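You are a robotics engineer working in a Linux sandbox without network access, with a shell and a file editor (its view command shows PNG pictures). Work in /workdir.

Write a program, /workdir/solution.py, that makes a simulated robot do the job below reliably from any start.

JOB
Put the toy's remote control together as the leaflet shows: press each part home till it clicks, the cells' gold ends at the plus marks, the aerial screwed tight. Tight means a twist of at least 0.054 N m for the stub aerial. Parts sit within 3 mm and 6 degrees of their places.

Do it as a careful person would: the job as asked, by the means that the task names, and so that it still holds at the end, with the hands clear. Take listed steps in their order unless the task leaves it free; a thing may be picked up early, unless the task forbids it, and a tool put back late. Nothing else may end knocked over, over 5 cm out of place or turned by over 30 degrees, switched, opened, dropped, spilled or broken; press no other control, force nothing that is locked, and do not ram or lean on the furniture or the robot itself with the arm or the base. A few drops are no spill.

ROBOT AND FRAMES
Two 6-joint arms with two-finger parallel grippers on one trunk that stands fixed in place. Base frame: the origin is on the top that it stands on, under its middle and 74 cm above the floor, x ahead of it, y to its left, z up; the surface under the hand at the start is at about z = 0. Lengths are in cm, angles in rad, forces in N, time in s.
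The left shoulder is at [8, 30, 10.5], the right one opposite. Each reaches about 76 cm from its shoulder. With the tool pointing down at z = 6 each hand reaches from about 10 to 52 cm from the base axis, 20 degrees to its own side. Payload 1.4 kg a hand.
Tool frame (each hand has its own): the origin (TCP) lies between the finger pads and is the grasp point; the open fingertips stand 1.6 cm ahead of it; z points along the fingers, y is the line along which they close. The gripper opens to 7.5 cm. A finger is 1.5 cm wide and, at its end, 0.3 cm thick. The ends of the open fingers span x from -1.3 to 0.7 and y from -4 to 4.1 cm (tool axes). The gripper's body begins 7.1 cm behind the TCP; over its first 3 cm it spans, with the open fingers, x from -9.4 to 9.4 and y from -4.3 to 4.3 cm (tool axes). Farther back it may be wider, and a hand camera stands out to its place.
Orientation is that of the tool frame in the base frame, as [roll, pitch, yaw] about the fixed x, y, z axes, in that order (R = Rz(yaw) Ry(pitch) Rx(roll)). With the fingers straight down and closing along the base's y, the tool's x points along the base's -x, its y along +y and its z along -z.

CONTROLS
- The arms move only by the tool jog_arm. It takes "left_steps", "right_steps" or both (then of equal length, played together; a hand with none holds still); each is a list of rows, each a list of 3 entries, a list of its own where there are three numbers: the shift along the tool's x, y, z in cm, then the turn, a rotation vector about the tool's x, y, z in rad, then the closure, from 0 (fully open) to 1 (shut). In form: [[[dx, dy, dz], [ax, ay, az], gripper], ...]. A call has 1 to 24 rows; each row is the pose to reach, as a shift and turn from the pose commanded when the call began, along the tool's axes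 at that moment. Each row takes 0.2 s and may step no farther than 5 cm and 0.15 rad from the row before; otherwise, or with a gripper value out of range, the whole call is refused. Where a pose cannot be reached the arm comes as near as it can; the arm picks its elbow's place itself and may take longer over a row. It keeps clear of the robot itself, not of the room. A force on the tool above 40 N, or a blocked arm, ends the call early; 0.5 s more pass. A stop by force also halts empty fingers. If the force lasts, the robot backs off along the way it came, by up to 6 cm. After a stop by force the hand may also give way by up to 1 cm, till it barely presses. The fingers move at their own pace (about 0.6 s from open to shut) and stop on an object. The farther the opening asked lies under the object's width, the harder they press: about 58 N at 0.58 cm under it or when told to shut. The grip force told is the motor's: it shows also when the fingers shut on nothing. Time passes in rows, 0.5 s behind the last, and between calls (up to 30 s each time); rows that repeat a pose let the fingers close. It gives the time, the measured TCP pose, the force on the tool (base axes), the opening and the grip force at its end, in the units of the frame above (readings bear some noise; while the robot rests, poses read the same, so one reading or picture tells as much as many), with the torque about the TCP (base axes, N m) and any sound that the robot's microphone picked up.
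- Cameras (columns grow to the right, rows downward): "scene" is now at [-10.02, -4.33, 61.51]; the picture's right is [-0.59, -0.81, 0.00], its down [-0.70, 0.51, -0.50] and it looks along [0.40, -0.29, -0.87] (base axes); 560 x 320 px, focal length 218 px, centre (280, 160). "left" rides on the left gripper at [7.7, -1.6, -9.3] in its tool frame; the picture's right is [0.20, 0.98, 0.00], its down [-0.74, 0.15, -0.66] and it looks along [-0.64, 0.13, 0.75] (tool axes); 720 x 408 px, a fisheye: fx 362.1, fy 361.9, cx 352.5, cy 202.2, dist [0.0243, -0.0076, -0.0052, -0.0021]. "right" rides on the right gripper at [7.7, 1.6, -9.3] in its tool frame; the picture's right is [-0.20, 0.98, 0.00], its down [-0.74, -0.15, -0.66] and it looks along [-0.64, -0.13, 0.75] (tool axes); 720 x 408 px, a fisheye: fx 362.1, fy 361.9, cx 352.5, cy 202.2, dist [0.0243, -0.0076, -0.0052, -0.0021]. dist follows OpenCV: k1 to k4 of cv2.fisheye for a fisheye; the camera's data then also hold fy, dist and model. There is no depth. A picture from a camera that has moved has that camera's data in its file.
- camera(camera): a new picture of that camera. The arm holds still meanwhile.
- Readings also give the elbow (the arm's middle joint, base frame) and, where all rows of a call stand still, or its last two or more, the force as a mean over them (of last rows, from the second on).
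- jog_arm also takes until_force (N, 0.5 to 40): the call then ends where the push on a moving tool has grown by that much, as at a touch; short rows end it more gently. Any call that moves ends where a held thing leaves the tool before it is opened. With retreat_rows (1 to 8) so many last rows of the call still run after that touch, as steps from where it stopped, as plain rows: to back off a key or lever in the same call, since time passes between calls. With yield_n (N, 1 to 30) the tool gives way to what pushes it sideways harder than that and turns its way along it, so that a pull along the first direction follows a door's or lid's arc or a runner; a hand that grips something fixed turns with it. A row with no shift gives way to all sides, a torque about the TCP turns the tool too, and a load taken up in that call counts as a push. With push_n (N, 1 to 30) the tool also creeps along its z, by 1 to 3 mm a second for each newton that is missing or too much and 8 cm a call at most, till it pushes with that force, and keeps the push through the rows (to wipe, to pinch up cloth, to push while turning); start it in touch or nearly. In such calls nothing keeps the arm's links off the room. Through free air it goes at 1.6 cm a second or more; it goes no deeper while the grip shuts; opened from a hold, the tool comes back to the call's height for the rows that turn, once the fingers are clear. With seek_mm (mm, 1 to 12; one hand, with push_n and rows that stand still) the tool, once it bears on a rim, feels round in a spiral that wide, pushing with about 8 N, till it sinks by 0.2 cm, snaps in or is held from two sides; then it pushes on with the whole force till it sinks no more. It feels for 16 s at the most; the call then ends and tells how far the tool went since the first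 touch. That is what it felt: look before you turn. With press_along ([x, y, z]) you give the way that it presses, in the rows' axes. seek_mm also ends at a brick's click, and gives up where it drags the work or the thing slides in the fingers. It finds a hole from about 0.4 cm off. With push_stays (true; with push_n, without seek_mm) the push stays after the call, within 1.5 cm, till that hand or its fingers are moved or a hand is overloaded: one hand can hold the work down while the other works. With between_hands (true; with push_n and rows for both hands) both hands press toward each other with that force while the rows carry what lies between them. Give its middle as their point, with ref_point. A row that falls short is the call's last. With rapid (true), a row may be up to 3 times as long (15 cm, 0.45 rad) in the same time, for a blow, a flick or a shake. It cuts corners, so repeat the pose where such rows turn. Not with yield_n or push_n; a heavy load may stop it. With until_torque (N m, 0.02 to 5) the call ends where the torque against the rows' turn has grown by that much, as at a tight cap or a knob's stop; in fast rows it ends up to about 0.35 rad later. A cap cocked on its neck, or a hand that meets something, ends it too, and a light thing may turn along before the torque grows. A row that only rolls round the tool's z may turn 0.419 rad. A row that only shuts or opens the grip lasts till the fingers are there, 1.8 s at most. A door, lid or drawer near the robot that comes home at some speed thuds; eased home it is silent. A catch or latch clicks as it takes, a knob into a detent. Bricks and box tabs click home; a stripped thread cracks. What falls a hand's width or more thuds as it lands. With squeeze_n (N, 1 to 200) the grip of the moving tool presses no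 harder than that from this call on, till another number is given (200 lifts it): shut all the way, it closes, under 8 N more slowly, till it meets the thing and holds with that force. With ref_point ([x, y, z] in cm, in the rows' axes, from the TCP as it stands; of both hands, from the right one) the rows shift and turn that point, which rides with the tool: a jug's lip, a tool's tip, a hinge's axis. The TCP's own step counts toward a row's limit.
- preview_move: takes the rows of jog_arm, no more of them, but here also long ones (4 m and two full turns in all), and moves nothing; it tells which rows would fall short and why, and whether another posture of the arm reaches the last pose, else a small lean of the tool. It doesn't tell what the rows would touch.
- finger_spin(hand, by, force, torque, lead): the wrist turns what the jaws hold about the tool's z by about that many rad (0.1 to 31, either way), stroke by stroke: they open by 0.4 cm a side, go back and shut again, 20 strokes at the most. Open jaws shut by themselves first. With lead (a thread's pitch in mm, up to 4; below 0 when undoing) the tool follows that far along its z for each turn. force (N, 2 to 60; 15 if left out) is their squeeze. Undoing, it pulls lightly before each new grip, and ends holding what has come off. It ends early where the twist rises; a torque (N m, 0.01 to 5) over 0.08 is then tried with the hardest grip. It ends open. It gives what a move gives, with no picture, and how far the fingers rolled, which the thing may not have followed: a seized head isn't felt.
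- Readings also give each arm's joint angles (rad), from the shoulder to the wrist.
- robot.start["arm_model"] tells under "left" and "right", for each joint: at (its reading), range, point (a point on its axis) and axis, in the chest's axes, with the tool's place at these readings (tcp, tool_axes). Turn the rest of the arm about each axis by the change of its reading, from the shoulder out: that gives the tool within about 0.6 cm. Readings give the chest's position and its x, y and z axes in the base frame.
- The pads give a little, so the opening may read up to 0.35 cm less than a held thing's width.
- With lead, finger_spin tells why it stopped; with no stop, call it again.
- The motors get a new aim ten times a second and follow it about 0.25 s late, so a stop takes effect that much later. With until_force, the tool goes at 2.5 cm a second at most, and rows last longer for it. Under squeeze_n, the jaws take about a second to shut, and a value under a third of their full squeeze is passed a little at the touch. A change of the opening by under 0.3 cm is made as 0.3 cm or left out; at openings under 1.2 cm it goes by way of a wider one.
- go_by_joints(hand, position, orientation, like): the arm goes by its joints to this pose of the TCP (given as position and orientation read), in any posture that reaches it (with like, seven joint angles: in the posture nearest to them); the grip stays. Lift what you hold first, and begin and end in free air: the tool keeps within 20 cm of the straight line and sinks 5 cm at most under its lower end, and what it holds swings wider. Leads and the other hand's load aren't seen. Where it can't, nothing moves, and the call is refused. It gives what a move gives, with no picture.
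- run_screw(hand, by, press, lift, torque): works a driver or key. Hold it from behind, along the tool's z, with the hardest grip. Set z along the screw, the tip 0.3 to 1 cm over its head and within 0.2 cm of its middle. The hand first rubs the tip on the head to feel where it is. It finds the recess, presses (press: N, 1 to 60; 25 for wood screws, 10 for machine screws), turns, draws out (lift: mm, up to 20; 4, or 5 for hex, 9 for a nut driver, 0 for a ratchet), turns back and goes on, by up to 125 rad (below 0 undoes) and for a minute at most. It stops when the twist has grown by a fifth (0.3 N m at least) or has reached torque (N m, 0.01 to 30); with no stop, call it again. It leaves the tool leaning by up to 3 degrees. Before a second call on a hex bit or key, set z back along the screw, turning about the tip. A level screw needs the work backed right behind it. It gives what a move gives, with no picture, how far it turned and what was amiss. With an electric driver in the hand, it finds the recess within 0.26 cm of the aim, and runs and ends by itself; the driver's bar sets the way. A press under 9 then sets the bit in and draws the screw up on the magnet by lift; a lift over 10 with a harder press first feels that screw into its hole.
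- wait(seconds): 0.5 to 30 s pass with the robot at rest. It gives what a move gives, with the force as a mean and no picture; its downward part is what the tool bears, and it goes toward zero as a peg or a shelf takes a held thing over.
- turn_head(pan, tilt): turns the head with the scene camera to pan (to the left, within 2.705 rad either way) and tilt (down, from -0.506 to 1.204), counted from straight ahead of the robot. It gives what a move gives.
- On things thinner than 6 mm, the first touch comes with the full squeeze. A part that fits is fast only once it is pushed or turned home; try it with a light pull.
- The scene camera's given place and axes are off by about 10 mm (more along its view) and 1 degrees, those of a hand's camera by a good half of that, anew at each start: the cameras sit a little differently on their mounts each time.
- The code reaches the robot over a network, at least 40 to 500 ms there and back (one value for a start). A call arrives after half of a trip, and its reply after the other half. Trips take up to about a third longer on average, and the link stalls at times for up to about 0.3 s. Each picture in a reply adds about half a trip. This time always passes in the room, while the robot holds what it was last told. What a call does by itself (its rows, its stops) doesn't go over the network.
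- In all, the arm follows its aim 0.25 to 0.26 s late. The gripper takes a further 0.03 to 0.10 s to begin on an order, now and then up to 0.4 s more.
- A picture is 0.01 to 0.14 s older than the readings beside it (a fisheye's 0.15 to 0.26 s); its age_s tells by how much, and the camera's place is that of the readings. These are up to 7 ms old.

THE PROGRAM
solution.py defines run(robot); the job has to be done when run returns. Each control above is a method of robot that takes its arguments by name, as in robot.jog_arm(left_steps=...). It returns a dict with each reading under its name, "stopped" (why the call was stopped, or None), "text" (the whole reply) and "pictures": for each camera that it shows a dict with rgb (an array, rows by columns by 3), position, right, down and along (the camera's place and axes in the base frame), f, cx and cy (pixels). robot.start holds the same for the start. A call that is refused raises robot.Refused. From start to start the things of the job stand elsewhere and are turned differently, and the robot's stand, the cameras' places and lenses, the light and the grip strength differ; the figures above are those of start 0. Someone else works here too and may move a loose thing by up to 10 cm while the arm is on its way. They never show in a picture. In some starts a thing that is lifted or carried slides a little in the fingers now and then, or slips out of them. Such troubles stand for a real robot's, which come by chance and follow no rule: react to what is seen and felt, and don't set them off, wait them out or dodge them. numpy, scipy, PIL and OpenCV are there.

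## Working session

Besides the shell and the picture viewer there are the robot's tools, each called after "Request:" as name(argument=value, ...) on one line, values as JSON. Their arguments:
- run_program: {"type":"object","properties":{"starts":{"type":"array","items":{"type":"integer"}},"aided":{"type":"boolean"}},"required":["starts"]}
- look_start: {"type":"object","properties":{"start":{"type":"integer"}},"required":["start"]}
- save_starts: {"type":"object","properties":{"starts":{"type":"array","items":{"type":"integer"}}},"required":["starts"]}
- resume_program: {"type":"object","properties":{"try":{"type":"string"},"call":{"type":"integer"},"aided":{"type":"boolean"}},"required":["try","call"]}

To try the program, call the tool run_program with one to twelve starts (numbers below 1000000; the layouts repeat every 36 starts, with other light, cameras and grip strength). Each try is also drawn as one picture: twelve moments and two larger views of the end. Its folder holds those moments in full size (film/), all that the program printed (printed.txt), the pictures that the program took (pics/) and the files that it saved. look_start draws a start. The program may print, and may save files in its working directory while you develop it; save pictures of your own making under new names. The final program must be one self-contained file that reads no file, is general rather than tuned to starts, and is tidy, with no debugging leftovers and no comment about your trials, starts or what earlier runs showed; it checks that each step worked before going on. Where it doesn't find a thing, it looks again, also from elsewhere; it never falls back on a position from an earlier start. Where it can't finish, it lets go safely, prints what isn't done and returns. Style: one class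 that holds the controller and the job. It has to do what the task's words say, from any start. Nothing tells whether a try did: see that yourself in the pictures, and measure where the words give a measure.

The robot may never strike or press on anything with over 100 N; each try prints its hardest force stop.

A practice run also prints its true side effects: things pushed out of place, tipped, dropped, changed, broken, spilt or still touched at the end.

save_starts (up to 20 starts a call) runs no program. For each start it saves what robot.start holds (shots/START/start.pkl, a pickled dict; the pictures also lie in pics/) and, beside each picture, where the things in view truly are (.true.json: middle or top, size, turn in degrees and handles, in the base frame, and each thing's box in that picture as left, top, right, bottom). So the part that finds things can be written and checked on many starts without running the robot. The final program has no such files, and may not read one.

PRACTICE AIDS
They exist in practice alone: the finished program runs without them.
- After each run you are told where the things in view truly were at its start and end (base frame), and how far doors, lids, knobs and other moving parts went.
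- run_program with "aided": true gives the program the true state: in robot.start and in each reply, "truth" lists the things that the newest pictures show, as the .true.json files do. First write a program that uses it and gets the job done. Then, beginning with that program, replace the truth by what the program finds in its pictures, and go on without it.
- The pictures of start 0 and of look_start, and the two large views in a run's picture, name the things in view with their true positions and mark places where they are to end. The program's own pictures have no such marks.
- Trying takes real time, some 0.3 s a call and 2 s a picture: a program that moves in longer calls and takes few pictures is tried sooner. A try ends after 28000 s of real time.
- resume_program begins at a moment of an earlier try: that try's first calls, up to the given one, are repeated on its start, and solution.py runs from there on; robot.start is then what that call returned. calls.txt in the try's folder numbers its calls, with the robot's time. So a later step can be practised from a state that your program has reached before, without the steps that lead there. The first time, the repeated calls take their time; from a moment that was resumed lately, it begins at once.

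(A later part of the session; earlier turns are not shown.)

View /workdir/pics/m.png

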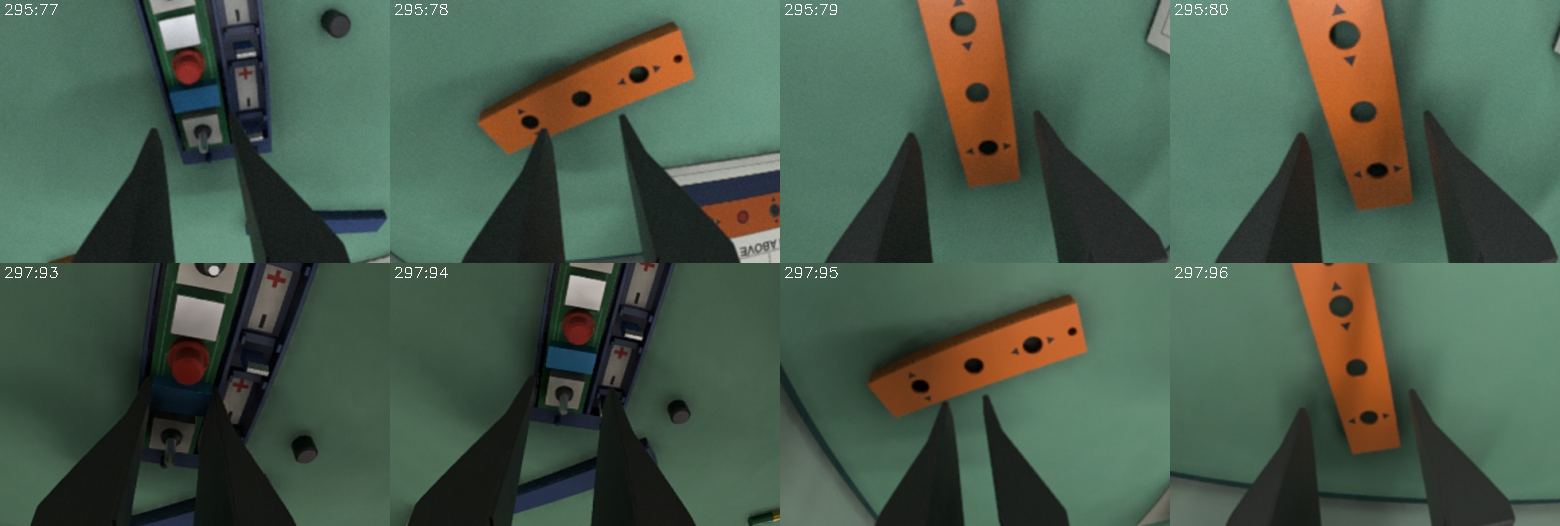

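Request:
run_program(starts=[300,301,302,303,304,305,306,307,308,309,310,311], aided=true)

```text
start 300: the program ran to its end; ended at 1399 s after 891 calls; force stops 0; side effects: none; picture: runs/097_start300/film.png
truly, at the start (base frame, cm): remote control case middle [23.0, -2.8, 1.7], turned -150.0 degrees; horn button middle [38.4, -11.6, 0.9], turned 100.0 degrees; battery cell middle [8.7, 12.2, 0.7], turned 145.0 degrees; battery cell middle [27.4, 25.7, 1.0], turned 61.0 degrees; circuit board middle [30.3, 15.9, 2.0], turned -102.0 degrees; lever switch middle [11.9, -19.2, 1.0], turned 55.0 degrees; lever switch middle [29.4, -18.6, 1.0], turned 54.0 degrees; radio module middle [31.9, -12.9, 0.5], turned 41.0 degrees; face cover middle [24.4, -46.4, 0.7], turned 172.0 degrees; lever knob middle [38.5, -40.1, 0.6], turned 156.0 degrees; lever knob middle [16.0, -15.0, 0.6], turned 99.0 degrees; stub aerial middle [22.8, 10.5, 4.2], turned -102.0 degrees; battery cover middle [28.6, -32.3, 0.6], turned 57.0 degrees; parts rest middle [27.0, 15.6, 0.8], turned -102.0 degrees; remote control leaflet middle [54.8, -9.2, 13.3], turned -88.0 degrees; core pin holder middle [26.0, 66.5, 1.0], turned -90.0 degrees
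truly, at the end (base frame, cm): remote control case middle [24.1, -3.5, 1.7], turned -161.0 degrees; horn button middle [24.5, -4.6, 2.2], turned -17.0 degrees; battery cell middle [20.9, -2.7, 1.4], turned -160.0 degrees; battery cell middle [26.2, -0.8, 1.4], turned -163.0 degrees; lever switch middle [20.6, -6.0, 2.7], turned -161.0 degrees; lever switch middle [28.4, -3.3, 2.7], turned 20.0 degrees; face cover middle [24.5, -4.7, 1.9], turned -161.0 degrees; lever knob middle [28.4, -3.3, 3.9], turned -41.0 degrees; lever knob middle [20.6, -5.9, 3.9], turned -120.0 degrees; stub aerial middle [18.1, -6.9, 6.3], turned -116.0 degrees; battery cover middle [23.5, -1.7, 1.8], turned 19.0 degrees; parts rest middle [27.0, 15.7, 0.8], turned -102.0 degrees; remote control leaflet middle [54.8, -9.2, 13.3], turned -88.0 degrees; core pin holder middle [26.0, 66.5, 1.0], turned -90.0 degrees

start 301: the program ran to its end; ended at 1555 s after 1080 calls; force stops 0; side effects: none; picture: runs/097_start301/film.png
truly, at the start (base frame, cm): remote control case middle [32.2, 17.7, 1.7], turned -52.0 degrees; battery cell middle [16.1, 47.7, 0.7], turned -162.0 degrees; battery cell middle [29.9, 40.5, 1.3], turned -31.0 degrees; circuit board middle [36.3, 42.4, 2.0], turned -98.0 degrees; lever switch middle [18.4, -26.9, 1.0], turned 94.0 degrees; lever switch middle [12.2, 3.6, 1.0], turned -68.0 degrees; radio module middle [32.1, -20.7, 0.5], turned 26.0 degrees; face cover middle [27.4, -1.1, 0.7], turned 3.0 degrees; lever knob middle [43.9, -2.8, 0.6], turned 143.0 degrees; lever knob middle [38.8, 5.7, 0.6], turned 92.0 degrees; stub aerial middle [29.2, 36.5, 4.2], turned -98.0 degrees; battery cover middle [10.7, 14.5, 0.6], turned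 156.0 degrees; parts rest middle [33.0, 41.8, 0.8], turned -98.0 degrees; remote control leaflet middle [59.7, 27.1, 13.3], turned -90.0 degrees
truly, at the end (base frame, cm): remote control case middle [28.5, 15.4, 1.7], turned -33.0 degrees; horn button middle [29.2, 16.3, 2.2], turned 15.0 degrees; lever switch middle [32.6, 14.1, 2.7], turned 147.0 degrees; face cover middle [29.2, 16.4, 1.9], turned -33.0 degrees; lever knob middle [25.8, 18.6, 3.9], turned 151.0 degrees; lever knob middle [32.6, 14.1, 3.9], turned 66.0 degrees; stub aerial middle [34.9, 12.7, 6.3], turned -27.0 degrees; battery cover middle [27.5, 13.8, 1.8], turned -33.0 degrees; parts rest middle [33.0, 41.9, 0.8], turned -98.0 degrees; remote control leaflet middle [59.7, 27.1, 13.3], turned -90.0 degrees

start 302: the program ran to its end; ended at 1354 s after 970 calls; force stops 0; side effects: none; picture: runs/097_start302/film.png
truly, at the start (base frame, cm): remote control case middle [21.6, 3.9, 1.7], turned -4.0 degrees; horn button middle [21.4, -23.1, 0.9], turned 5.0 degrees; battery cell middle [11.7, 21.7, 0.7], turned -105.0 degrees; battery cell middle [35.8, 19.4, 1.3], turned 95.0 degrees; circuit board middle [42.9, 12.8, 2.0], turned -90.0 degrees; lever switch middle [22.9, -8.6, 1.0], turned -29.0 degrees; lever switch middle [39.2, -17.7, 1.0], turned -84.0 degrees; radio module middle [44.0, -7.5, 0.5], turned 54.0 degrees; face cover middle [26.0, -36.4, 0.7], turned -25.0 degrees; stub aerial middle [36.6, 6.0, 4.2], turned -90.0 degrees; battery cover middle [32.8, -11.5, 0.6], turned 88.0 degrees; parts rest middle [39.7, 11.8, 0.8], turned -90.0 degrees; remote control leaflet middle [59.7, 2.3, 13.3], turned -90.0 degrees
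truly, at the end (base frame, cm): remote control case middle [21.7, 6.9, 1.7], turned -25.0 degrees; horn button middle [22.2, 7.9, 2.2], turned -15.0 degrees; battery cell middle [18.3, 6.3, 1.3], turned -25.0 degrees; lever switch middle [25.9, 6.2, 2.7], turned -26.0 degrees; lever switch middle [18.4, 9.7, 2.7], turned -24.0 degrees; face cover middle [22.2, 8.0, 1.9], turned -25.0 degrees; lever knob middle [25.9, 6.2, 3.9], turned 175.0 degrees; lever knob middle [18.4, 9.7, 3.9], turned 109.0 degrees; stub aerial middle [28.3, 5.1, 6.3], turned -124.0 degrees; battery cover middle [20.8, 5.1, 1.8], turned 155.0 degrees; parts rest middle [39.7, 11.8, 0.8], turned -90.0 degrees; remote control leaflet middle [59.7, 2.3, 13.3], turned -90.0 degrees

start 303: the program ran to its end; ended at 1976 s after 1110 calls; force stops 0; side effects: none; picture: runs/097_start303/film.png
truly, at the start (base frame, cm): remote control case middle [4.9, -13.8, 1.7], turned -26.0 degrees; horn button middle [23.6, -31.4, 0.9], turned 20.0 degrees; battery cell middle [37.4, -1.2, 0.7], turned 91.0 degrees; battery cell middle [23.1, 22.2, 1.3], turned -119.0 degrees; circuit board middle [25.9, 18.4, 2.0], turned -119.0 degrees; lever switch middle [37.4, -36.0, 1.0], turned -175.0 degrees; lever switch middle [22.3, -8.8, 1.0], turned 154.0 degrees; face cover middle [32.4, -21.4, 0.7], turned 103.0 degrees; lever knob middle [28.0, -39.6, 0.6], turned 116.0 degrees; lever knob middle [41.7, -39.2, 0.6], turned 37.0 degrees; stub aerial middle [17.2, 15.4, 4.2], turned -119.0 degrees; battery cover middle [42.6, -15.0, 0.6], turned -98.0 degrees; parts rest middle [22.7, 19.1, 0.8], turned -119.0 degrees; remote control leaflet middle [56.5, -11.7, 13.3], turned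 -92.0 degrees; core pin holder middle [26.0, 66.5, 1.0], turned -90.0 degrees
truly, at the end (base frame, cm): remote control case middle [25.5, 0.6, 1.7], turned -40.0 degrees; horn button middle [26.3, 1.5, 2.2], turned 17.0 degrees; battery cell middle [26.4, -2.7, 1.4], turned -41.0 degrees; battery cell middle [22.1, 0.9, 1.4], turned -41.0 degrees; lever switch middle [23.1, 4.1, 2.7], turned 50.0 degrees; face cover middle [26.3, 1.5, 1.9], turned -40.0 degrees; lever knob middle [29.4, -1.2, 3.9], turned 45.0 degrees; lever knob middle [23.1, 4.1, 3.9], turned 35.0 degrees; stub aerial middle [31.5, -2.9, 6.3], turned -39.0 degrees; battery cover middle [24.3, -0.9, 1.8], turned -40.0 degrees; parts rest middle [22.7, 19.0, 0.8], turned -119.0 degrees; remote control leaflet middle [56.5, -11.7, 13.3], turned -92.0 degrees; core pin holder middle [26.0, 66.5, 1.0], turned -90.0 degrees

start 304: the program ran to its end; ended at 1692 s after 1010 calls; force stops 0; side effects: none; picture: runs/097_start304/film.png
truly, at the start (base frame, cm): remote control case middle [13.6, 3.8, 1.7], turned 174.0 degrees; horn button middle [22.2, -16.5, 0.9], turned -52.0 degrees; battery cell middle [47.8, 20.5, 0.7], turned 96.0 degrees; battery cell middle [42.2, 13.4, 0.7], turned -110.0 degrees; circuit board middle [32.7, 20.0, 2.0], turned -90.0 degrees; lever switch middle [34.1, -15.9, 1.0], turned 13.0 degrees; lever switch middle [41.2, -15.3, 1.0], turned 111.0 degrees; radio module middle [25.6, -2.3, 0.5], turned 144.0 degrees; face cover middle [28.5, -25.5, 0.7], turned 89.0 degrees; lever knob middle [45.1, 4.6, 0.6], turned -67.0 degrees; lever knob middle [34.8, -23.4, 0.6], turned -143.0 degrees; stub aerial middle [26.5, 13.2, 4.2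], turned -90.0 degrees; battery cover middle [36.1, -8.5, 0.6], turned -16.0 degrees; parts rest middle [29.5, 19.0, 0.8], turned -90.0 degrees; remote control leaflet middle [59.0, -5.6, 13.3], turned -87.0 degrees; core pin holder middle [31.0, 71.5, 1.0], turned -90.0 degrees
truly, at the end (base frame, cm): remote control case middle [21.4, -0.2, 1.7], turned -124.0 degrees; horn button middle [22.3, -0.9, 2.2], turned -129.0 degrees; lever switch middle [20.0, -4.3, 2.7], turned -34.0 degrees; lever switch middle [24.7, 2.5, 2.7], turned -34.0 degrees; face cover middle [22.4, -0.9, 1.9], turned -124.0 degrees; lever knob middle [24.6, 2.5, 3.9], turned 166.0 degrees; lever knob middle [20.0, -4.3, 3.9], turned 114.0 degrees; stub aerial middle [18.5, -6.5, 6.3], turned 168.0 degrees; battery cover middle [19.8, 0.9, 1.8], turned 56.0 degrees; parts rest middle [29.5, 19.0, 0.8], turned -90.0 degrees; remote control leaflet middle [59.0, -5.6, 13.3], turned -87.0 degrees; core pin holder middle [31.0, 71.5, 1.0], turned -90.0 degrees

start 305: the program ran to its end; ended at 1406 s after 922 calls; force stops 0; side effects: none; picture: runs/097_start305/film.png
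truly, at the start (base frame, cm): remote control case middle [24.6, 6.8, 1.7], turned 153.0 degrees; battery cell middle [20.3, 21.2, 0.7], turned 61.0 degrees; battery cell middle [23.6, 29.2, 0.7], turned -92.0 degrees; circuit board middle [38.9, 23.8, 2.0], turned -124.0 degrees; lever switch middle [9.4, 0.9, 1.0], turned -127.0 degrees; lever switch middle [37.4, -7.8, 1.0], turned -53.0 degrees; radio module middle [-3.0, -18.6, 0.5], turned -91.0 degrees; face cover middle [22.9, -26.4, 0.7], turned -139.0 degrees; lever knob middle [41.9, 0.0, 0.6], turned 156.0 degrees; lever knob middle [32.2, -6.0, 0.6], turned 45.0 degrees; stub aerial middle [30.0, 21.6, 4.2], turned -124.0 degrees; battery cover middle [6.7, -12.5, 0.6], turned 136.0 degrees; parts rest middle [35.7, 24.7, 0.8], turned -124.0 degrees; remote control leaflet middle [56.9, 6.2, 13.3], turned -89.0 degrees
truly, at the end (base frame, cm): remote control case middle [22.6, 3.7, 1.7], turned 120.0 degrees; horn button middle [21.6, 3.1, 2.2], turned -84.0 degrees; battery cell middle [22.8, 7.1, 1.3], turned 120.0 degrees; battery cell middle [25.6, 2.2, 1.3], turned 119.0 degrees; lever switch middle [23.6, -0.4, 2.7], turned -151.0 degrees; face cover middle [21.5, 3.1, 1.9], turned 120.0 degrees; lever knob middle [23.6, -0.4, 3.9], turned -69.0 degrees; lever knob middle [19.5, 6.7, 3.9], turned -152.0 degrees; stub aerial middle [18.1, 9.0, 6.3], turned -129.0 degrees; battery cover middle [24.2, 4.7, 1.8], turned 120.0 degrees; parts rest middle [35.8, 24.7, 0.8], turned -124.0 degrees; remote control leaflet middle [56.9, 6.2, 13.3], turned -89.0 degrees

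start 306: the program ran to its end; ended at 1623 s after 1016 calls; force stops 0; side effects: none; picture: runs/097_start306/film.png
truly, at the start (base frame, cm): remote control case middle [33.5, -24.6, 1.7], turned 157.0 degrees; horn button middle [22.5, -22.4, 0.9], turned -145.0 degrees; battery cell middle [43.2, 7.7, 0.7], turned -108.0 degrees; battery cell middle [46.7, -3.3, 0.7], turned 102.0 degrees; circuit board middle [21.5, 14.7, 2.0], turned -69.0 degrees; lever switch middle [13.8, -13.8, 1.0], turned -92.0 degrees; lever switch middle [30.2, -54.6, 1.0], turned -8.0 degrees; radio module middle [14.7, -49.3, 0.5], turned -92.0 degrees; face cover middle [29.2, -39.2, 0.7], turned -125.0 degrees; lever knob middle [30.1, -8.4, 0.6], turned 108.0 degrees; lever knob middle [29.7, -49.7, 0.6], turned 33.0 degrees; stub aerial middle [18.1, 6.1, 4.2], turned -69.0 degrees; battery cover middle [39.4, -8.2, 0.6], turned -88.0 degrees; remote control leaflet middle [59.4, -10.2, 13.3], turned -90.0 degrees; parts rest middle [18.9, 12.6, 0.8], turned -69.0 degrees; core pin holder middle [31.0, 61.5, 1.0], turned -90.0 degrees
truly, at the end (base frame, cm): remote control case middle [18.0, -7.9, 1.7], turned -36.0 degrees; horn button middle [18.7, -7.0, 2.2], turned 179.0 degrees; battery cell middle [14.7, -7.8, 1.4], turned -36.0 degrees; lever switch middle [15.4, -4.6, 2.7], turned -36.0 degrees; face cover middle [18.7, -6.9, 1.9], turned -36.0 degrees; lever knob middle [22.0, -9.3, 3.9], turned 65.0 degrees; lever knob middle [15.4, -4.5, 3.9], turned 17.0 degrees; stub aerial middle [24.3, -10.9, 6.3], turned 166.0 degrees; battery cover middle [16.9, -9.4, 1.8], turned -36.0 degrees; parts rest middle [18.9, 12.6, 0.8], turned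 -69.0 degrees; core pin holder middle [31.0, 61.5, 1.0], turned -90.0 degrees; remote control leaflet middle [59.4, -10.2, 13.3], turned -90.0 degrees

start 307: the program ran to its end; ended at 1960 s after 1024 calls; force stops 0; side effects: none; picture: runs/097_start307/film.png
truly, at the start (base frame, cm): remote control case middle [20.8, 2.4, 1.7], turned 171.0 degrees; horn button middle [15.6, -13.5, 0.9], turned -94.0 degrees; battery cell middle [21.8, 11.5, 0.7], turned -135.0 degrees; battery cell middle [28.4, 37.2, 0.7], turned -130.0 degrees; circuit board middle [41.9, 26.8, 2.0], turned -83.0 degrees; lever switch middle [14.9, -23.3, 1.0], turned -101.0 degrees; lever switch middle [23.8, -17.5, 1.0], turned -100.0 degrees; radio module middle [18.9, -18.0, 0.5], turned 83.0 degrees; face cover middle [33.8, -22.7, 0.7], turned -46.0 degrees; lever knob middle [26.6, -13.3, 0.6], turned 165.0 degrees; lever knob middle [50.2, -25.1, 0.6], turned 90.0 degrees; stub aerial middle [36.6, 19.3, 4.2], turned -83.0 degrees; battery cover middle [38.8, 0.4, 0.6], turned -144.0 degrees; parts rest middle [38.9, 25.4, 0.8], turned -83.0 degrees; remote control leaflet middle [60.3, 3.7, 13.3], turned -91.0 degrees
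truly, at the end (base frame, cm): remote control case middle [26.7, 4.7, 1.7], turned -97.0 degrees; horn button middle [27.8, 4.6, 2.2], turned -129.0 degrees; lever switch middle [28.3, 8.7, 2.7], turned 172.0 degrees; lever switch middle [27.3, 0.5, 2.7], turned -97.0 degrees; face cover middle [27.9, 4.6, 1.9], turned -97.0 degrees; lever knob middle [27.3, 0.5, 3.9], turned 41.0 degrees; lever knob middle [28.3, 8.7, 3.9], turned 53.0 degrees; stub aerial middle [27.0, -2.1, 6.3], turned 152.0 degrees; battery cover middle [24.8, 5.0, 1.8], turned 83.0 degrees; parts rest middle [38.9, 25.4, 0.8], turned -83.0 degrees; remote control leaflet middle [60.3, 3.7, 13.3], turned -91.0 degrees

start 308: the program ran to its end; ended at 1683 s after 1027 calls; force stops 0; side effects: none; picture: runs/097_start308/film.png
truly, at the start (base frame, cm): remote control case middle [32.0, -0.2, 1.7], turned 175.0 degrees; battery cell middle [43.1, 8.2, 0.7], turned -176.0 degrees; battery cell middle [22.1, 13.4, 1.3], turned 172.0 degrees; circuit board middle [31.4, 16.5, 2.0], turned -95.0 degrees; lever switch middle [7.9, -0.6, 1.0], turned 70.0 degrees; lever switch middle [29.6, -29.9, 1.0], turned -178.0 degrees; radio module middle [14.7, -22.0, 0.5], turned -159.0 degrees; face cover middle [27.0, -23.8, 0.7], turned -175.0 degrees; lever knob middle [44.2, -1.8, 0.6], turned 52.0 degrees; lever knob middle [26.3, -40.7, 0.6], turned -124.0 degrees; stub aerial middle [24.6, 10.3, 4.2], turned -95.0 degrees; battery cover middle [15.5, -10.5, 0.6], turned 154.0 degrees; parts rest middle [28.1, 15.8, 0.8], turned -95.0 degrees; remote control leaflet middle [60.0, -16.5, 13.3], turned -93.0 degrees; core pin holder middle [31.0, 66.5, 1.0],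 turned -90.0 degrees
truly, at the end (base frame, cm): remote control case middle [21.9, 2.0, 1.7], turned -46.0 degrees; horn button middle [22.7, 2.7, 2.2], turned -92.0 degrees; battery cell middle [18.6, 2.7, 1.4], turned -45.0 degrees; battery cell middle [22.5, -1.4, 1.4], turned -47.0 degrees; lever switch middle [25.6, -0.2, 2.7], turned -46.0 degrees; lever switch middle [19.9, 5.7, 2.7], turned -47.0 degrees; face cover middle [22.8, 2.8, 1.9], turned -46.0 degrees; lever knob middle [25.6, -0.2, 3.9], turned -10.0 degrees; lever knob middle [19.9, 5.7, 3.9], turned -122.0 degrees; stub aerial middle [27.5, -2.1, 6.3], turned -147.0 degrees; battery cover middle [20.5, 0.6, 1.8], turned 134.0 degrees; parts rest middle [28.1, 15.8, 0.8], turned -95.0 degrees; core pin holder middle [31.0, 66.5, 1.0], turned -90.0 degrees; remote control leaflet middle [60.0, -16.5, 13.3], turned -93.0 degrees

start 309: the program ran to its end; ended at 1672 s after 990 calls; force stops 0; side effects: none; picture: runs/097_start309/film.png
truly, at the start (base frame, cm): remote control case middle [19.9, -3.0, 1.7], turned 104.0 degrees; horn button middle [24.1, -41.9, 0.9], turned 22.0 degrees; battery cell middle [23.8, 32.0, 0.7], turned 5.0 degrees; battery cell middle [16.3, 16.6, 0.7], turned -86.0 degrees; circuit board middle [32.7, 20.0, 2.0], turned -90.0 degrees; lever switch middle [18.0, -19.3, 1.0], turned -115.0 degrees; lever switch middle [29.6, -9.3, 1.0], turned -160.0 degrees; radio module middle [25.8, -16.1, 0.5], turned 62.0 degrees; face cover middle [40.4, -31.8, 0.7], turned -4.0 degrees; lever knob middle [24.3, -31.2, 0.6], turned 77.0 degrees; stub aerial middle [26.5, 13.2, 4.2], turned -90.0 degrees; battery cover middle [41.7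, 2.2, 0.6], turned 75.0 degrees; parts rest middle [29.5, 19.0, 0.8], turned -90.0 degrees; remote control leaflet middle [60.8, -5.5, 13.3], turned -87.0 degrees; core pin holder middle [31.0, 71.5, 1.0], turned -90.0 degrees
truly, at the end (base frame, cm): remote control case middle [22.1, 2.3, 1.7], turned -52.0 degrees; horn button middle [23.0, 3.0, 2.2], turned -16.0 degrees; lever switch middle [20.5, 6.2, 2.7], turned -142.0 degrees; face cover middle [23.1, 3.0, 1.9], turned -52.0 degrees; lever knob middle [25.5, -0.2, 3.9], turned -38.0 degrees; lever knob middle [20.5, 6.2, 3.9], turned 33.0 degrees; stub aerial middle [27.2, -2.3, 6.3], turned -37.0 degrees; battery cover middle [20.6, 1.1, 1.8], turned 128.0 degrees; parts rest middle [29.5, 19.1, 0.8], turned -90.0 degrees; remote control leaflet middle [60.8, -5.5, 13.3], turned -87.0 degrees

start 310: the program ran to its end; ended at 1532 s after 980 calls; force stops 0; side effects: none; picture: runs/097_start310/film.png
truly, at the start (base frame, cm): remote control case middle [27.4, -18.0, 1.7], turned 78.0 degrees; horn button middle [26.4, -30.9, 0.9], turned 34.0 degrees; battery cell middle [21.1, 8.5, 1.0], turned -14.0 degrees; battery cell middle [10.3, 8.8, 0.7], turned 58.0 degrees; circuit board middle [32.7, 10.0, 2.0], turned -90.0 degrees; lever switch middle [21.2, -4.2, 1.0], turned -65.0 degrees; lever switch middle [47.1, -33.1, 1.0], turned 72.0 degrees; radio module middle [35.1, -28.0, 0.5], turned 2.0 degrees; face cover middle [40.9, -46.8, 0.7], turned 164.0 degrees; lever knob middle [39.2, -32.7, 0.6], turned 53.0 degrees; stub aerial middle [26.5, 3.2, 4.2], turned -90.0 degrees; battery cover middle [7.9, -8.8, 0.6], turned 170.0 degrees; parts rest middle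 [29.5, 9.0, 0.8], turned -90.0 degrees; remote control leaflet middle [53.8, -2.4, 13.3], turned -109.0 degrees; core pin holder middle [31.0, 61.5, 1.0], turned -90.0 degrees
truly, at the end (base frame, cm): remote control case middle [24.1, -17.1, 1.7], turned 102.0 degrees; horn button middle [23.0, -17.3, 2.2], turned 138.0 degrees; battery cell middle [26.6, -19.4, 1.4], turned 101.0 degrees; lever switch middle [23.9, -21.3, 2.7], turned 12.0 degrees; face cover middle [23.0, -17.3, 1.9], turned 102.0 degrees; lever knob middle [22.2, -13.3, 3.9], turned 178.0 degrees; lever knob middle [23.9, -21.3, 3.9], turned -89.0 degrees; stub aerial middle [21.6, -10.7, 6.3], turned 95.0 degrees; battery cover middle [26.0, -16.7, 1.8], turned 102.0 degrees; parts rest middle [29.5, 9.0, 0.8], turned -90.0 degrees; remote control leaflet middle [53.8, -2.4, 13.3], turned -109.0 degrees

start 311: the program ran to its end; ended at 1417 s after 968 calls; force stops 0; side effects: none; picture: runs/097_start311/film.png
truly, at the start (base frame, cm): remote control case middle [16.7, -7.2, 1.7], turned -171.0 degrees; battery cell middle [33.5, 22.4, 0.7], turned -15.0 degrees; battery cell middle [11.4, 7.8, 0.7], turned -65.0 degrees; circuit board middle [34.1, 9.9, 2.0], turned -91.0 degrees; lever switch middle [10.2, -52.2, 1.0], turned -102.0 degrees; lever switch middle [24.4, -27.6, 1.0], turned -176.0 degrees; radio module middle [43.5, -40.2, 0.5], turned -30.0 degrees; face cover middle [34.1, -40.3, 0.7], turned -83.0 degrees; lever knob middle [42.7, -10.4, 0.6], turned 174.0 degrees; lever knob middle [15.2, -17.0, 0.6], turned 157.0 degrees; stub aerial middle [27.7, 3.3, 4.2], turned -91.0 degrees; battery cover middle [36.5, -22.2, 0.6], turned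 -56.0 degrees; remote control leaflet middle [61.7, -17.6, 13.3], turned -89.0 degrees; parts rest middle [30.9, 9.0, 0.8], turned -91.0 degrees; core pin holder middle [31.0, 61.5, 1.0], turned -90.0 degrees
truly, at the end (base frame, cm): remote control case middle [21.7, -0.8, 1.7], turned -91.0 degrees; horn button middle [22.8, -0.8, 2.2], turned -91.0 degrees; battery cell middle [19.8, 2.0, 1.4], turned -91.0 degrees; battery cell middle [19.8, -3.6, 1.3], turned -89.0 degrees; lever switch middle [22.9, 3.3, 2.7], turned -1.0 degrees; lever switch middle [22.8, -4.9, 2.7], turned -90.0 degrees; face cover middle [22.9, -0.8, 1.9], turned -91.0 degrees; lever knob middle [22.9, 3.3, 3.9], turned 2.0 degrees; lever knob middle [22.8, -4.9, 3.9], turned 139.0 degrees; stub aerial middle [22.8, -7.6, 6.3], turned 65.0 degrees; battery cover middle [19.8, -0.8, 1.8], turned -91.0 degrees; parts rest middle [31.1, 9.0, 0.8], turned -90.0 degrees; remote control leaflet middle [61.7, -17.6, 13.3], turned -89.0 degrees
```

```bash
cd /workdir && cp clean_096.py solution.py; for d in runs/097_start*; do echo "== ${d##*start} $(cat $d/printed.txt | head -3) aerial taps $(awk '/^STEP 13/{f=1} /^STEP 14/{f=0} f&&/TAP/{n++} END{printf "%d", n}' $d/log.txt) twist $(grep twist $d/log.txt | tail -1 | awk '{print $3}')"; grep -E "TROUBLE|SLIP|LANDED|thud|pop|AGAIN|crack|WRONG|left out" $d/log.txt | cut -c1-130; awk '/^STEP 14/{f=1} f&&/pull/' $d/log.txt | sed 's/[][(),]//g' | awk '{printf "   [%s %s %s]", $3,$4,$5} END{print ""}'; done
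```

```text
== 300  aerial taps 2 twist 0.146
 loc 43 r knob q0.91 s0.73 n108 [16.54, -15.92, -0.13, 0.72, -0.11, 5.4] e6.0 WRONG 0.1s
   [1.23 0.71 0.74]   [1.22 0.27 0.72]
== 301  aerial taps 2 twist 0.104
 loc 52 l lying switch q0.51 s0.57 n19 [36.39, 37.42, 0.61, 0.0, -0.0, -97.82] e41.6 WRONG 0.3s
 loc 61 r lying switch q0.51 s0.47 n60 [35.41, 36.02, 0.55, 0.1, -0.58, -100.4] e39.9 WRONG 0.8s
   TROUBLE c231 the lying switch has slipped out
   SLIP lying switch [19.85, -26.97, 4.12, 1.11, -0.15, 94.61] since grip 1.5
   TROUBLE c232 the lying switch has slipped out
   SLIP lying switch [19.84, -26.95, 4.12, 1.11, -0.15, 94.61] since grip 3.1
   LANDED [([20.1, -26.6, 1.0], [0.0, 2.0], 95.0, 90)]
   TROUBLE c250 the lying switch has slipped out
   SLIP lying switch [21.09, -17.23, 3.66, -19.29, -21.54, 152.5] since grip 6.1
   LANDED [([20.4, -17.2, 1.0], [0.0, 2.0], -176.0, 90)]
   [1.23 0.2 0.69]   [1.18 0.15 0.73]
== 302  aerial taps 3 twist 0.088
   !! c151 None ['heard: pop']
   AGAIN 1 2 c155
   !! c322 None ['heard: pop']
   AGAIN 3 4 c326
   [1.03 0.53 0.73]   [1.28 0.18 0.69]
== 303  aerial taps 4 twist 0.115
 loc 46 r lying switch q0.78 s0.52 n40 [25.43, 14.08, 0.6, -0.37, -0.0, -118.87] e23.1 WRONG 1.0s
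 loc 68 l lying switch q0.49 s0.47 n22 [24.78, 15.04, 0.61, 0.01, -0.04, -119.3] e24.0 WRONG 0.4s
 loc 70 l lying switch q0.58 s0.34 n25 [24.3, 15.0, 0.63, -0.05, -0.0, -118.27] e23.9 WRONG 0.3s
   TROUBLE c108 no hand can take the case
   TROUBLE c148 no hand can take the case
   TROUBLE c1025 the grip on the battery cover failed
   [1.29 0.16 0.69]   [1.29 0.22 0.78]
== 304  aerial taps 2 twist 0.128
   TROUBLE c933 the battery cover has not dropped onto its pins
   [1.27 0.12 0.72]   [1.16 0.18 0.62]   [1.49 0.23 0.68]
== 305  aerial taps 4 twist 0.104
   TROUBLE c468 the aerial has slipped out
   SLIP aerial [31.26, 10.7, 11.81, -5.67, -5.25, 19.58] since grip 3.9
   LANDED [([28.1, 13.8, 0.6], [-0.5, 1.6], -26.0, 93)]
   [1.14 0.29 0.68]   [1.2 0.32 0.68]
== 306  aerial taps 2 twist 0.096
   TROUBLE c129 the board has slipped out
   SLIP board [18.7, -6.8, 4.0, -0.39, 0.79, -29.62] since grip 10.9
   LANDED [([18.8, -7.0, 2.1], [1.2, 2.9], -29.0, 4)]
   [1.22 0.24 0.74]   [1.35 0.19 0.68]
== 307  aerial taps 2 twist 0.11
   TROUBLE c815 the aerial is not tight
   [1.11 0.19 0.69]   [1.32 0.64 0.65]
== 308  aerial taps 2 twist 0.103
   TROUBLE c346 the module has slipped out
   SLIP module [15.89, -21.54, 4.28, -0.09, -0.24, 20.81] since grip 1.8
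   LANDED [([18.9, -20.2, 0.7], [0.0, 1.3], -159.0, 90)]
   [1.31 0.2 0.66]   [1.06 0.14 0.51]
== 309  aerial taps 4 twist 0.083
   TROUBLE c184 the lying switch has been moved
   [1.42 0.25 0.66]   [-0.03 0.66 0.22]   [1.4 0.31 0.74]
== 310  aerial taps 2 twist 0.094
   TROUBLE c182 the lying switch has slipped out
   SLIP lying switch [18.19, -1.98, 4.69, 0.06, 0.18, -150.25] since grip 36.4
   LANDED [([22.9, -13.0, 2.7], [1.4, 4.1], -149.0, 0), ([20.5, -2.7, 0.7], [-0.7, 2.2], -158.0, 115)]
   TROUBLE c191 the propped switch has been moved
   [1.34 0.24 0.75]   [1.33 0.48 0.7]
== 311  aerial taps 2 twist 0.107
   TROUBLE c144 the lying switch has been moved
   [1.24 0.19 0.69]   [0.02 0.68 0.13]   [1.34 0.12 0.74]
```

```bash
cd /workdir && awk '/^STEP 4/{f=1} /^STEP 6/{f=0} f' runs/097_start303/log.txt | grep -v -E "^ *(held|press|touch|TAP|tips|miss|truth)" | cut -c1-150 | head -60; echo; awk '/^STEP 13/{f=1} /^STEP 14/{f=0} f' runs/097_start307/log.txt | grep -E "regrip|twist|free|TROUBLE" | cut -c1-150 | tail -32
```

```text
STEP 4 settle_case CHECKPOINT 72
 loc 74 r case q0.87 s0.66 n1529 [4.66, -13.78, 0.5, -0.79, 0.8, -25.77] e0.2 0.4s
   station c74 ((19.645768283768852), (0.0), ([24.,  0.]), (-0.5235987755982994))
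   plan c74 ('case', 'right', (6.746556077887995), (0.0), ([24.,  0.]))
   !! c76 None ["right hand would fall short: row 17 (row 17: the arm would meet the robot's body; short by 2.4 cm and 0.0 rad; no clear posture reach
   plan c76 ('case', 'right', (7.830935210010858), (0.0), ([24.,  0.]))
   !! c78 None ["right hand would fall short: row 16, 17 (row 16: the arm would meet the robot's body; short by 0.6 cm and 0.0 rad; no clear posture r
   plan c78 ('case', 'right', (7.886576132971704), (0.0), ([24.,  0.]))
   !! c80 None ["right hand would fall short: row 16, 17 (row 16: the arm would meet the robot's body; short by 2.1 cm and 0.0 rad; no clear posture r
   plan c80 ('case', 'right', (8.087995015359043), (0.0), ([24.,  0.]))
   !! c82 None ["right hand would fall short: row 16, 17 (row 16: the arm would meet the robot's body; short by 2.1 cm and 0.017 rad; no clear posture
   plan c82 ('case', 'right', (8.632338532885178), (0.0), ([24.,  0.]))
   !! c84 None ["right hand would fall short: row 14, 15, 16, 17 (row 14: the arm would meet the robot's body; short by 0.2 cm and 0.122 rad; no clear
   plan c84 ('case', 'right', (8.87389589337174), (0.0), ([24.,  0.]))
   !! c86 None ["right hand would fall short: row 16, 17 (row 16: the arm would meet the robot's body; short by 1.0 cm and 0.0 rad; no clear posture r
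   plan c86 ('case', 'right', (9.050706930913051), (0.0), ([24.,  0.]))
   !! c88 None ["right hand would fall short: row 15, 16, 17 (row 15: the arm would meet the robot's body; short by 0.4 cm and 0.122 rad; no clear pos
   plan c88 ('case', 'right', (9.095983089194283), (0.0), ([24.,  0.]))
   !! c90 None ["right hand would fall short: row 14, 15, 16, 17 (row 14: the arm would meet the robot's body; short by 0.1 cm and 0.105 rad; no clear
   plan c90 ('case', 'right', (10.115368723708283), (0.0), ([24.,  0.]))
   !! c92 None ["right hand would fall short: row 15, 16, 17 (row 15: the arm would meet the robot's body; short by 0.7 cm and 0.192 rad; no clear pos
   plan c92 ('case', 'right', (10.823185440922293), (0.0), ([24.,  0.]))
   !! c94 None ["right hand would fall short: row 16, 17 (row 16: the arm would meet the robot's body; short by 2.2 cm and 0.0 rad; no clear posture r
   plan c94 ('case', 'right', (10.857466674609356), (0.0), ([24.,  0.]))
   !! c96 None ["right hand would fall short: row 16, 17 (row 16: the arm would meet the robot's body; short by 1.7 cm and 0.0 rad; no clear posture r
   plan c96 ('case', 'right', (10.946275926030502), (0.0), ([24.,  0.]))
   !! c98 None ["right hand would fall short: row 17 (row 17: the arm would meet the robot's body; short by 0.7 cm and 0.0 rad; another posture of the
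   plan c98 ('case', 'right', (11.26956265000829), (0.0), ([24.,  0.]))
   !! c100 None ["right hand would fall short: row 15, 16, 17 (row 15: the arm would meet the robot's body; short by 0.2 cm and 0.087 rad; no clear po
   plan c100 ('case', 'right', (11.47913768377962), (0.0), ([24.,  0.]))
   !! c102 None ["right hand would fall short: row 11, 12, 13, 14, 15, 16, 17 (row 11: the arm would meet the robot's body; short by 0.5 cm and 0.175 
   plan c102 ('case', 'right', (11.582575859478935), (0.0), ([24.,  0.]))
   !! c104 None ["right hand would fall short: row 8, 9, 10, 11, 12, 13, 14, 15, 16, 17 (row 8: the arm would meet the robot's body; short by 0.6 cm a
   plan c104 ('case', 'right', (12.830876266266127), (0.0), ([24.,  0.]))
   !! c106 None ["right hand would fall short: row 15, 16, 17 (row 15: the arm would meet the robot's body; short by 0.3 cm and 0.122 rad; no clear po
   plan c106 ('case', 'right', (13.624757897932364), (0.0), ([24.,  0.]))
   !! c108 None ["right hand would fall short: row 16, 17 (row 16: the arm would meet the robot's body; short by 2.2 cm and 0.0 rad; no clear posture 
   TROUBLE c108 no hand can take the case
      at relay:1630 < choose:1640 < fetch:1653 < settle_case:2326
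 loc 112 r case q0.88 s0.68 n1481 [4.71, -13.8, 0.45, -0.52, 0.61, -25.83] e0.2 0.2s
 loc 114 r case q0.88 s0.68 n1504 [4.73, -13.76, 0.42, -0.54, 0.73, -25.92] e0.2 0.2s
   station c114 ((19.69865224495924), (2.1859906925839785e-05), ([24.,  0.]), (-0.5235987755982994))
   plan c114 ('case', 'right', (7.302285058192524), (4.371981385167957e-05), ([24.,  0.]))
   !! c116 None ["right hand would fall short: row 17 (row 17: the arm would meet the robot's body; short by 2.4 cm and 0.0 rad; no clear posture reac
   plan c116 ('case', 'right', (8.143383495316003), (4.371981385167957e-05), ([24.,  0.]))
   !! c118 None ["right hand would fall short: row 17 (row 17: the arm would meet the robot's body; short by 2.5 cm and 0.0 rad; no clear posture reac
   plan c118 ('case', 'right', (8.255110218208134), (4.371981385167957e-05), ([24.,  0.]))
   !! c120 None ["right hand would fall short: row 15, 16, 17 (row 15: the arm would meet the robot's body; short by 0.9 cm and 0.052 rad; no clear po
   plan c120 ('case', 'right', (8.378611739979128), (4.371981385167957e-05), ([24.,  0.]))
   !! c122 None ["right hand would fall short: row 16, 17 (row 16: the arm would meet the robot's body; short by 2.1 cm and 0.0 rad; no clear posture 
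   plan c122 ('case', 'right', (8.805194317179108), (4.371981385167957e-05), ([24.,  0.]))
   !! c124 None ["right hand would fall short: row 14, 15, 16, 17 (row 14: the arm would meet the robot's body; short by 0.3 cm and 0.14 rad; no clear
   plan c124 ('case', 'right', (9.007939792525963), (4.371981385167957e-05), ([24.,  0.]))
   !! c126 None ["right hand would fall short: row 16, 17 (row 16: the arm would meet the robot's body; short by 1.0 cm and 0.0 rad; no clear posture 
   plan c126 ('case', 'right', (9.239235333703776), (4.371981385167957e-05), ([24.,  0.]))
   !! c128 None ["right hand would fall short: row 15, 16, 17 (row 15: the arm would meet the robot's body; short by 0.8 cm and 0.192 rad; no clear po
   plan c128 ('case', 'right', (10.48346931373893), (4.371981385167957e-05), ([24.,  0.]))
   !! c130 None ["right hand would fall short: row 16, 17 (row 16: the arm would meet the robot's body; short by 2.2 cm and 0.052 rad; no clear postur
   plan c130 ('case', 'right', (10.683000482256947), (4.371981385167957e-05), ([24.,  0.]))
   !! c132 None ["right hand would fall short: row 14, 15, 16, 17 (row 14: the arm would meet the robot's body; short by 0.4 cm and 0.087 rad; no clea

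   regrip [([6.75, 1.27, 6.6], [3.0, 10.2], 121, 0)] [20.2, -0.09, 0.07, -0.84, -0.06, -32.03]
   regrip [([6.81, 1.19, 6.5], [2.9, 10.1], -16, 0)] [20.29, -0.07, 0.06, -0.83, -0.13, -32.14]
   regrip [([6.84, 1.22, 6.5], [2.9, 10.1], -152, 0)] [20.33, 0.01, 0.07, -0.97, -0.1, -32.8]
   regrip [([6.75, 1.17, 6.5], [2.9, 10.1], 71, 0)] [20.43, 0.0, 0.05, -0.69, -0.16, -33.24]
   regrip [([6.73, 1.28, 6.4], [2.8, 10.0], -65, 0)] [20.36, 0.11, 0.06, -0.7, 0.04, -33.77]
   regrip [([6.74, 1.18, 6.4], [2.8, 10.0], 158, 0)] [20.49, 0.12, 0.07, -0.57, -0.05, -34.81]
   regrip [([6.74, 1.18, 6.4], [2.8, 10.0], 21, 0)] [20.64, 0.2, 0.02, -0.48, -0.03, -35.04]
   regrip [([6.82, 1.24, 6.3], [2.7, 9.9], -115, 0)] [20.62, 0.19, -0.0, -0.55, -0.07, -35.09]
   regrip [([6.84, 1.14, 6.3], [2.7, 9.9], 108, 0)] [20.74, 0.14, 0.02, -0.61, -0.06, -36.11]
   regrip [([6.74, 1.2, 6.3], [2.7, 9.9], -29, 0)] [20.81, 0.26, 0.02, -0.65, -0.01, -36.75]
   regrip [([6.74, 1.2, 6.3], [2.7, 9.9], -86, 0)] [20.88, 0.25, 0.03, -0.62, -0.04, -36.73]
   free c682 [ 0.01  0.01 -0.    0.04  0.  ]
   twist c692 0.011
   twist c701 0.011
   twist c710 0.029
   twist c719 0.029
   twist c728 0.042
   twist c737 0.059
   regrip [([6.77, 1.25, 6.3], [2.7, 9.9], -111, 0)] [21.36, 1.23, -0.02, -0.6, -0.06, -46.09]
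   twist c757 0.059
   twist c766 0.061
   twist c775 0.061
   twist c784 0.061
   twist c793 0.061
   twist c802 0.062
   regrip [([6.73, 1.22, 6.3], [2.7, 9.9], -111, 0)] [24.7, 4.21, 0.0, -0.35, -0.21, -84.99]
   TROUBLE c815 the aerial is not tight
   regrip [([6.73, 1.22, 6.3], [2.7, 9.9], -111, 0)] [24.69, 4.27, -0.01, -0.42, -0.15, -85.13]
   free c828 [ 0.01  0.01 -0.    0.04  0.  ]
   twist c838 0.044
   twist c847 0.11
```

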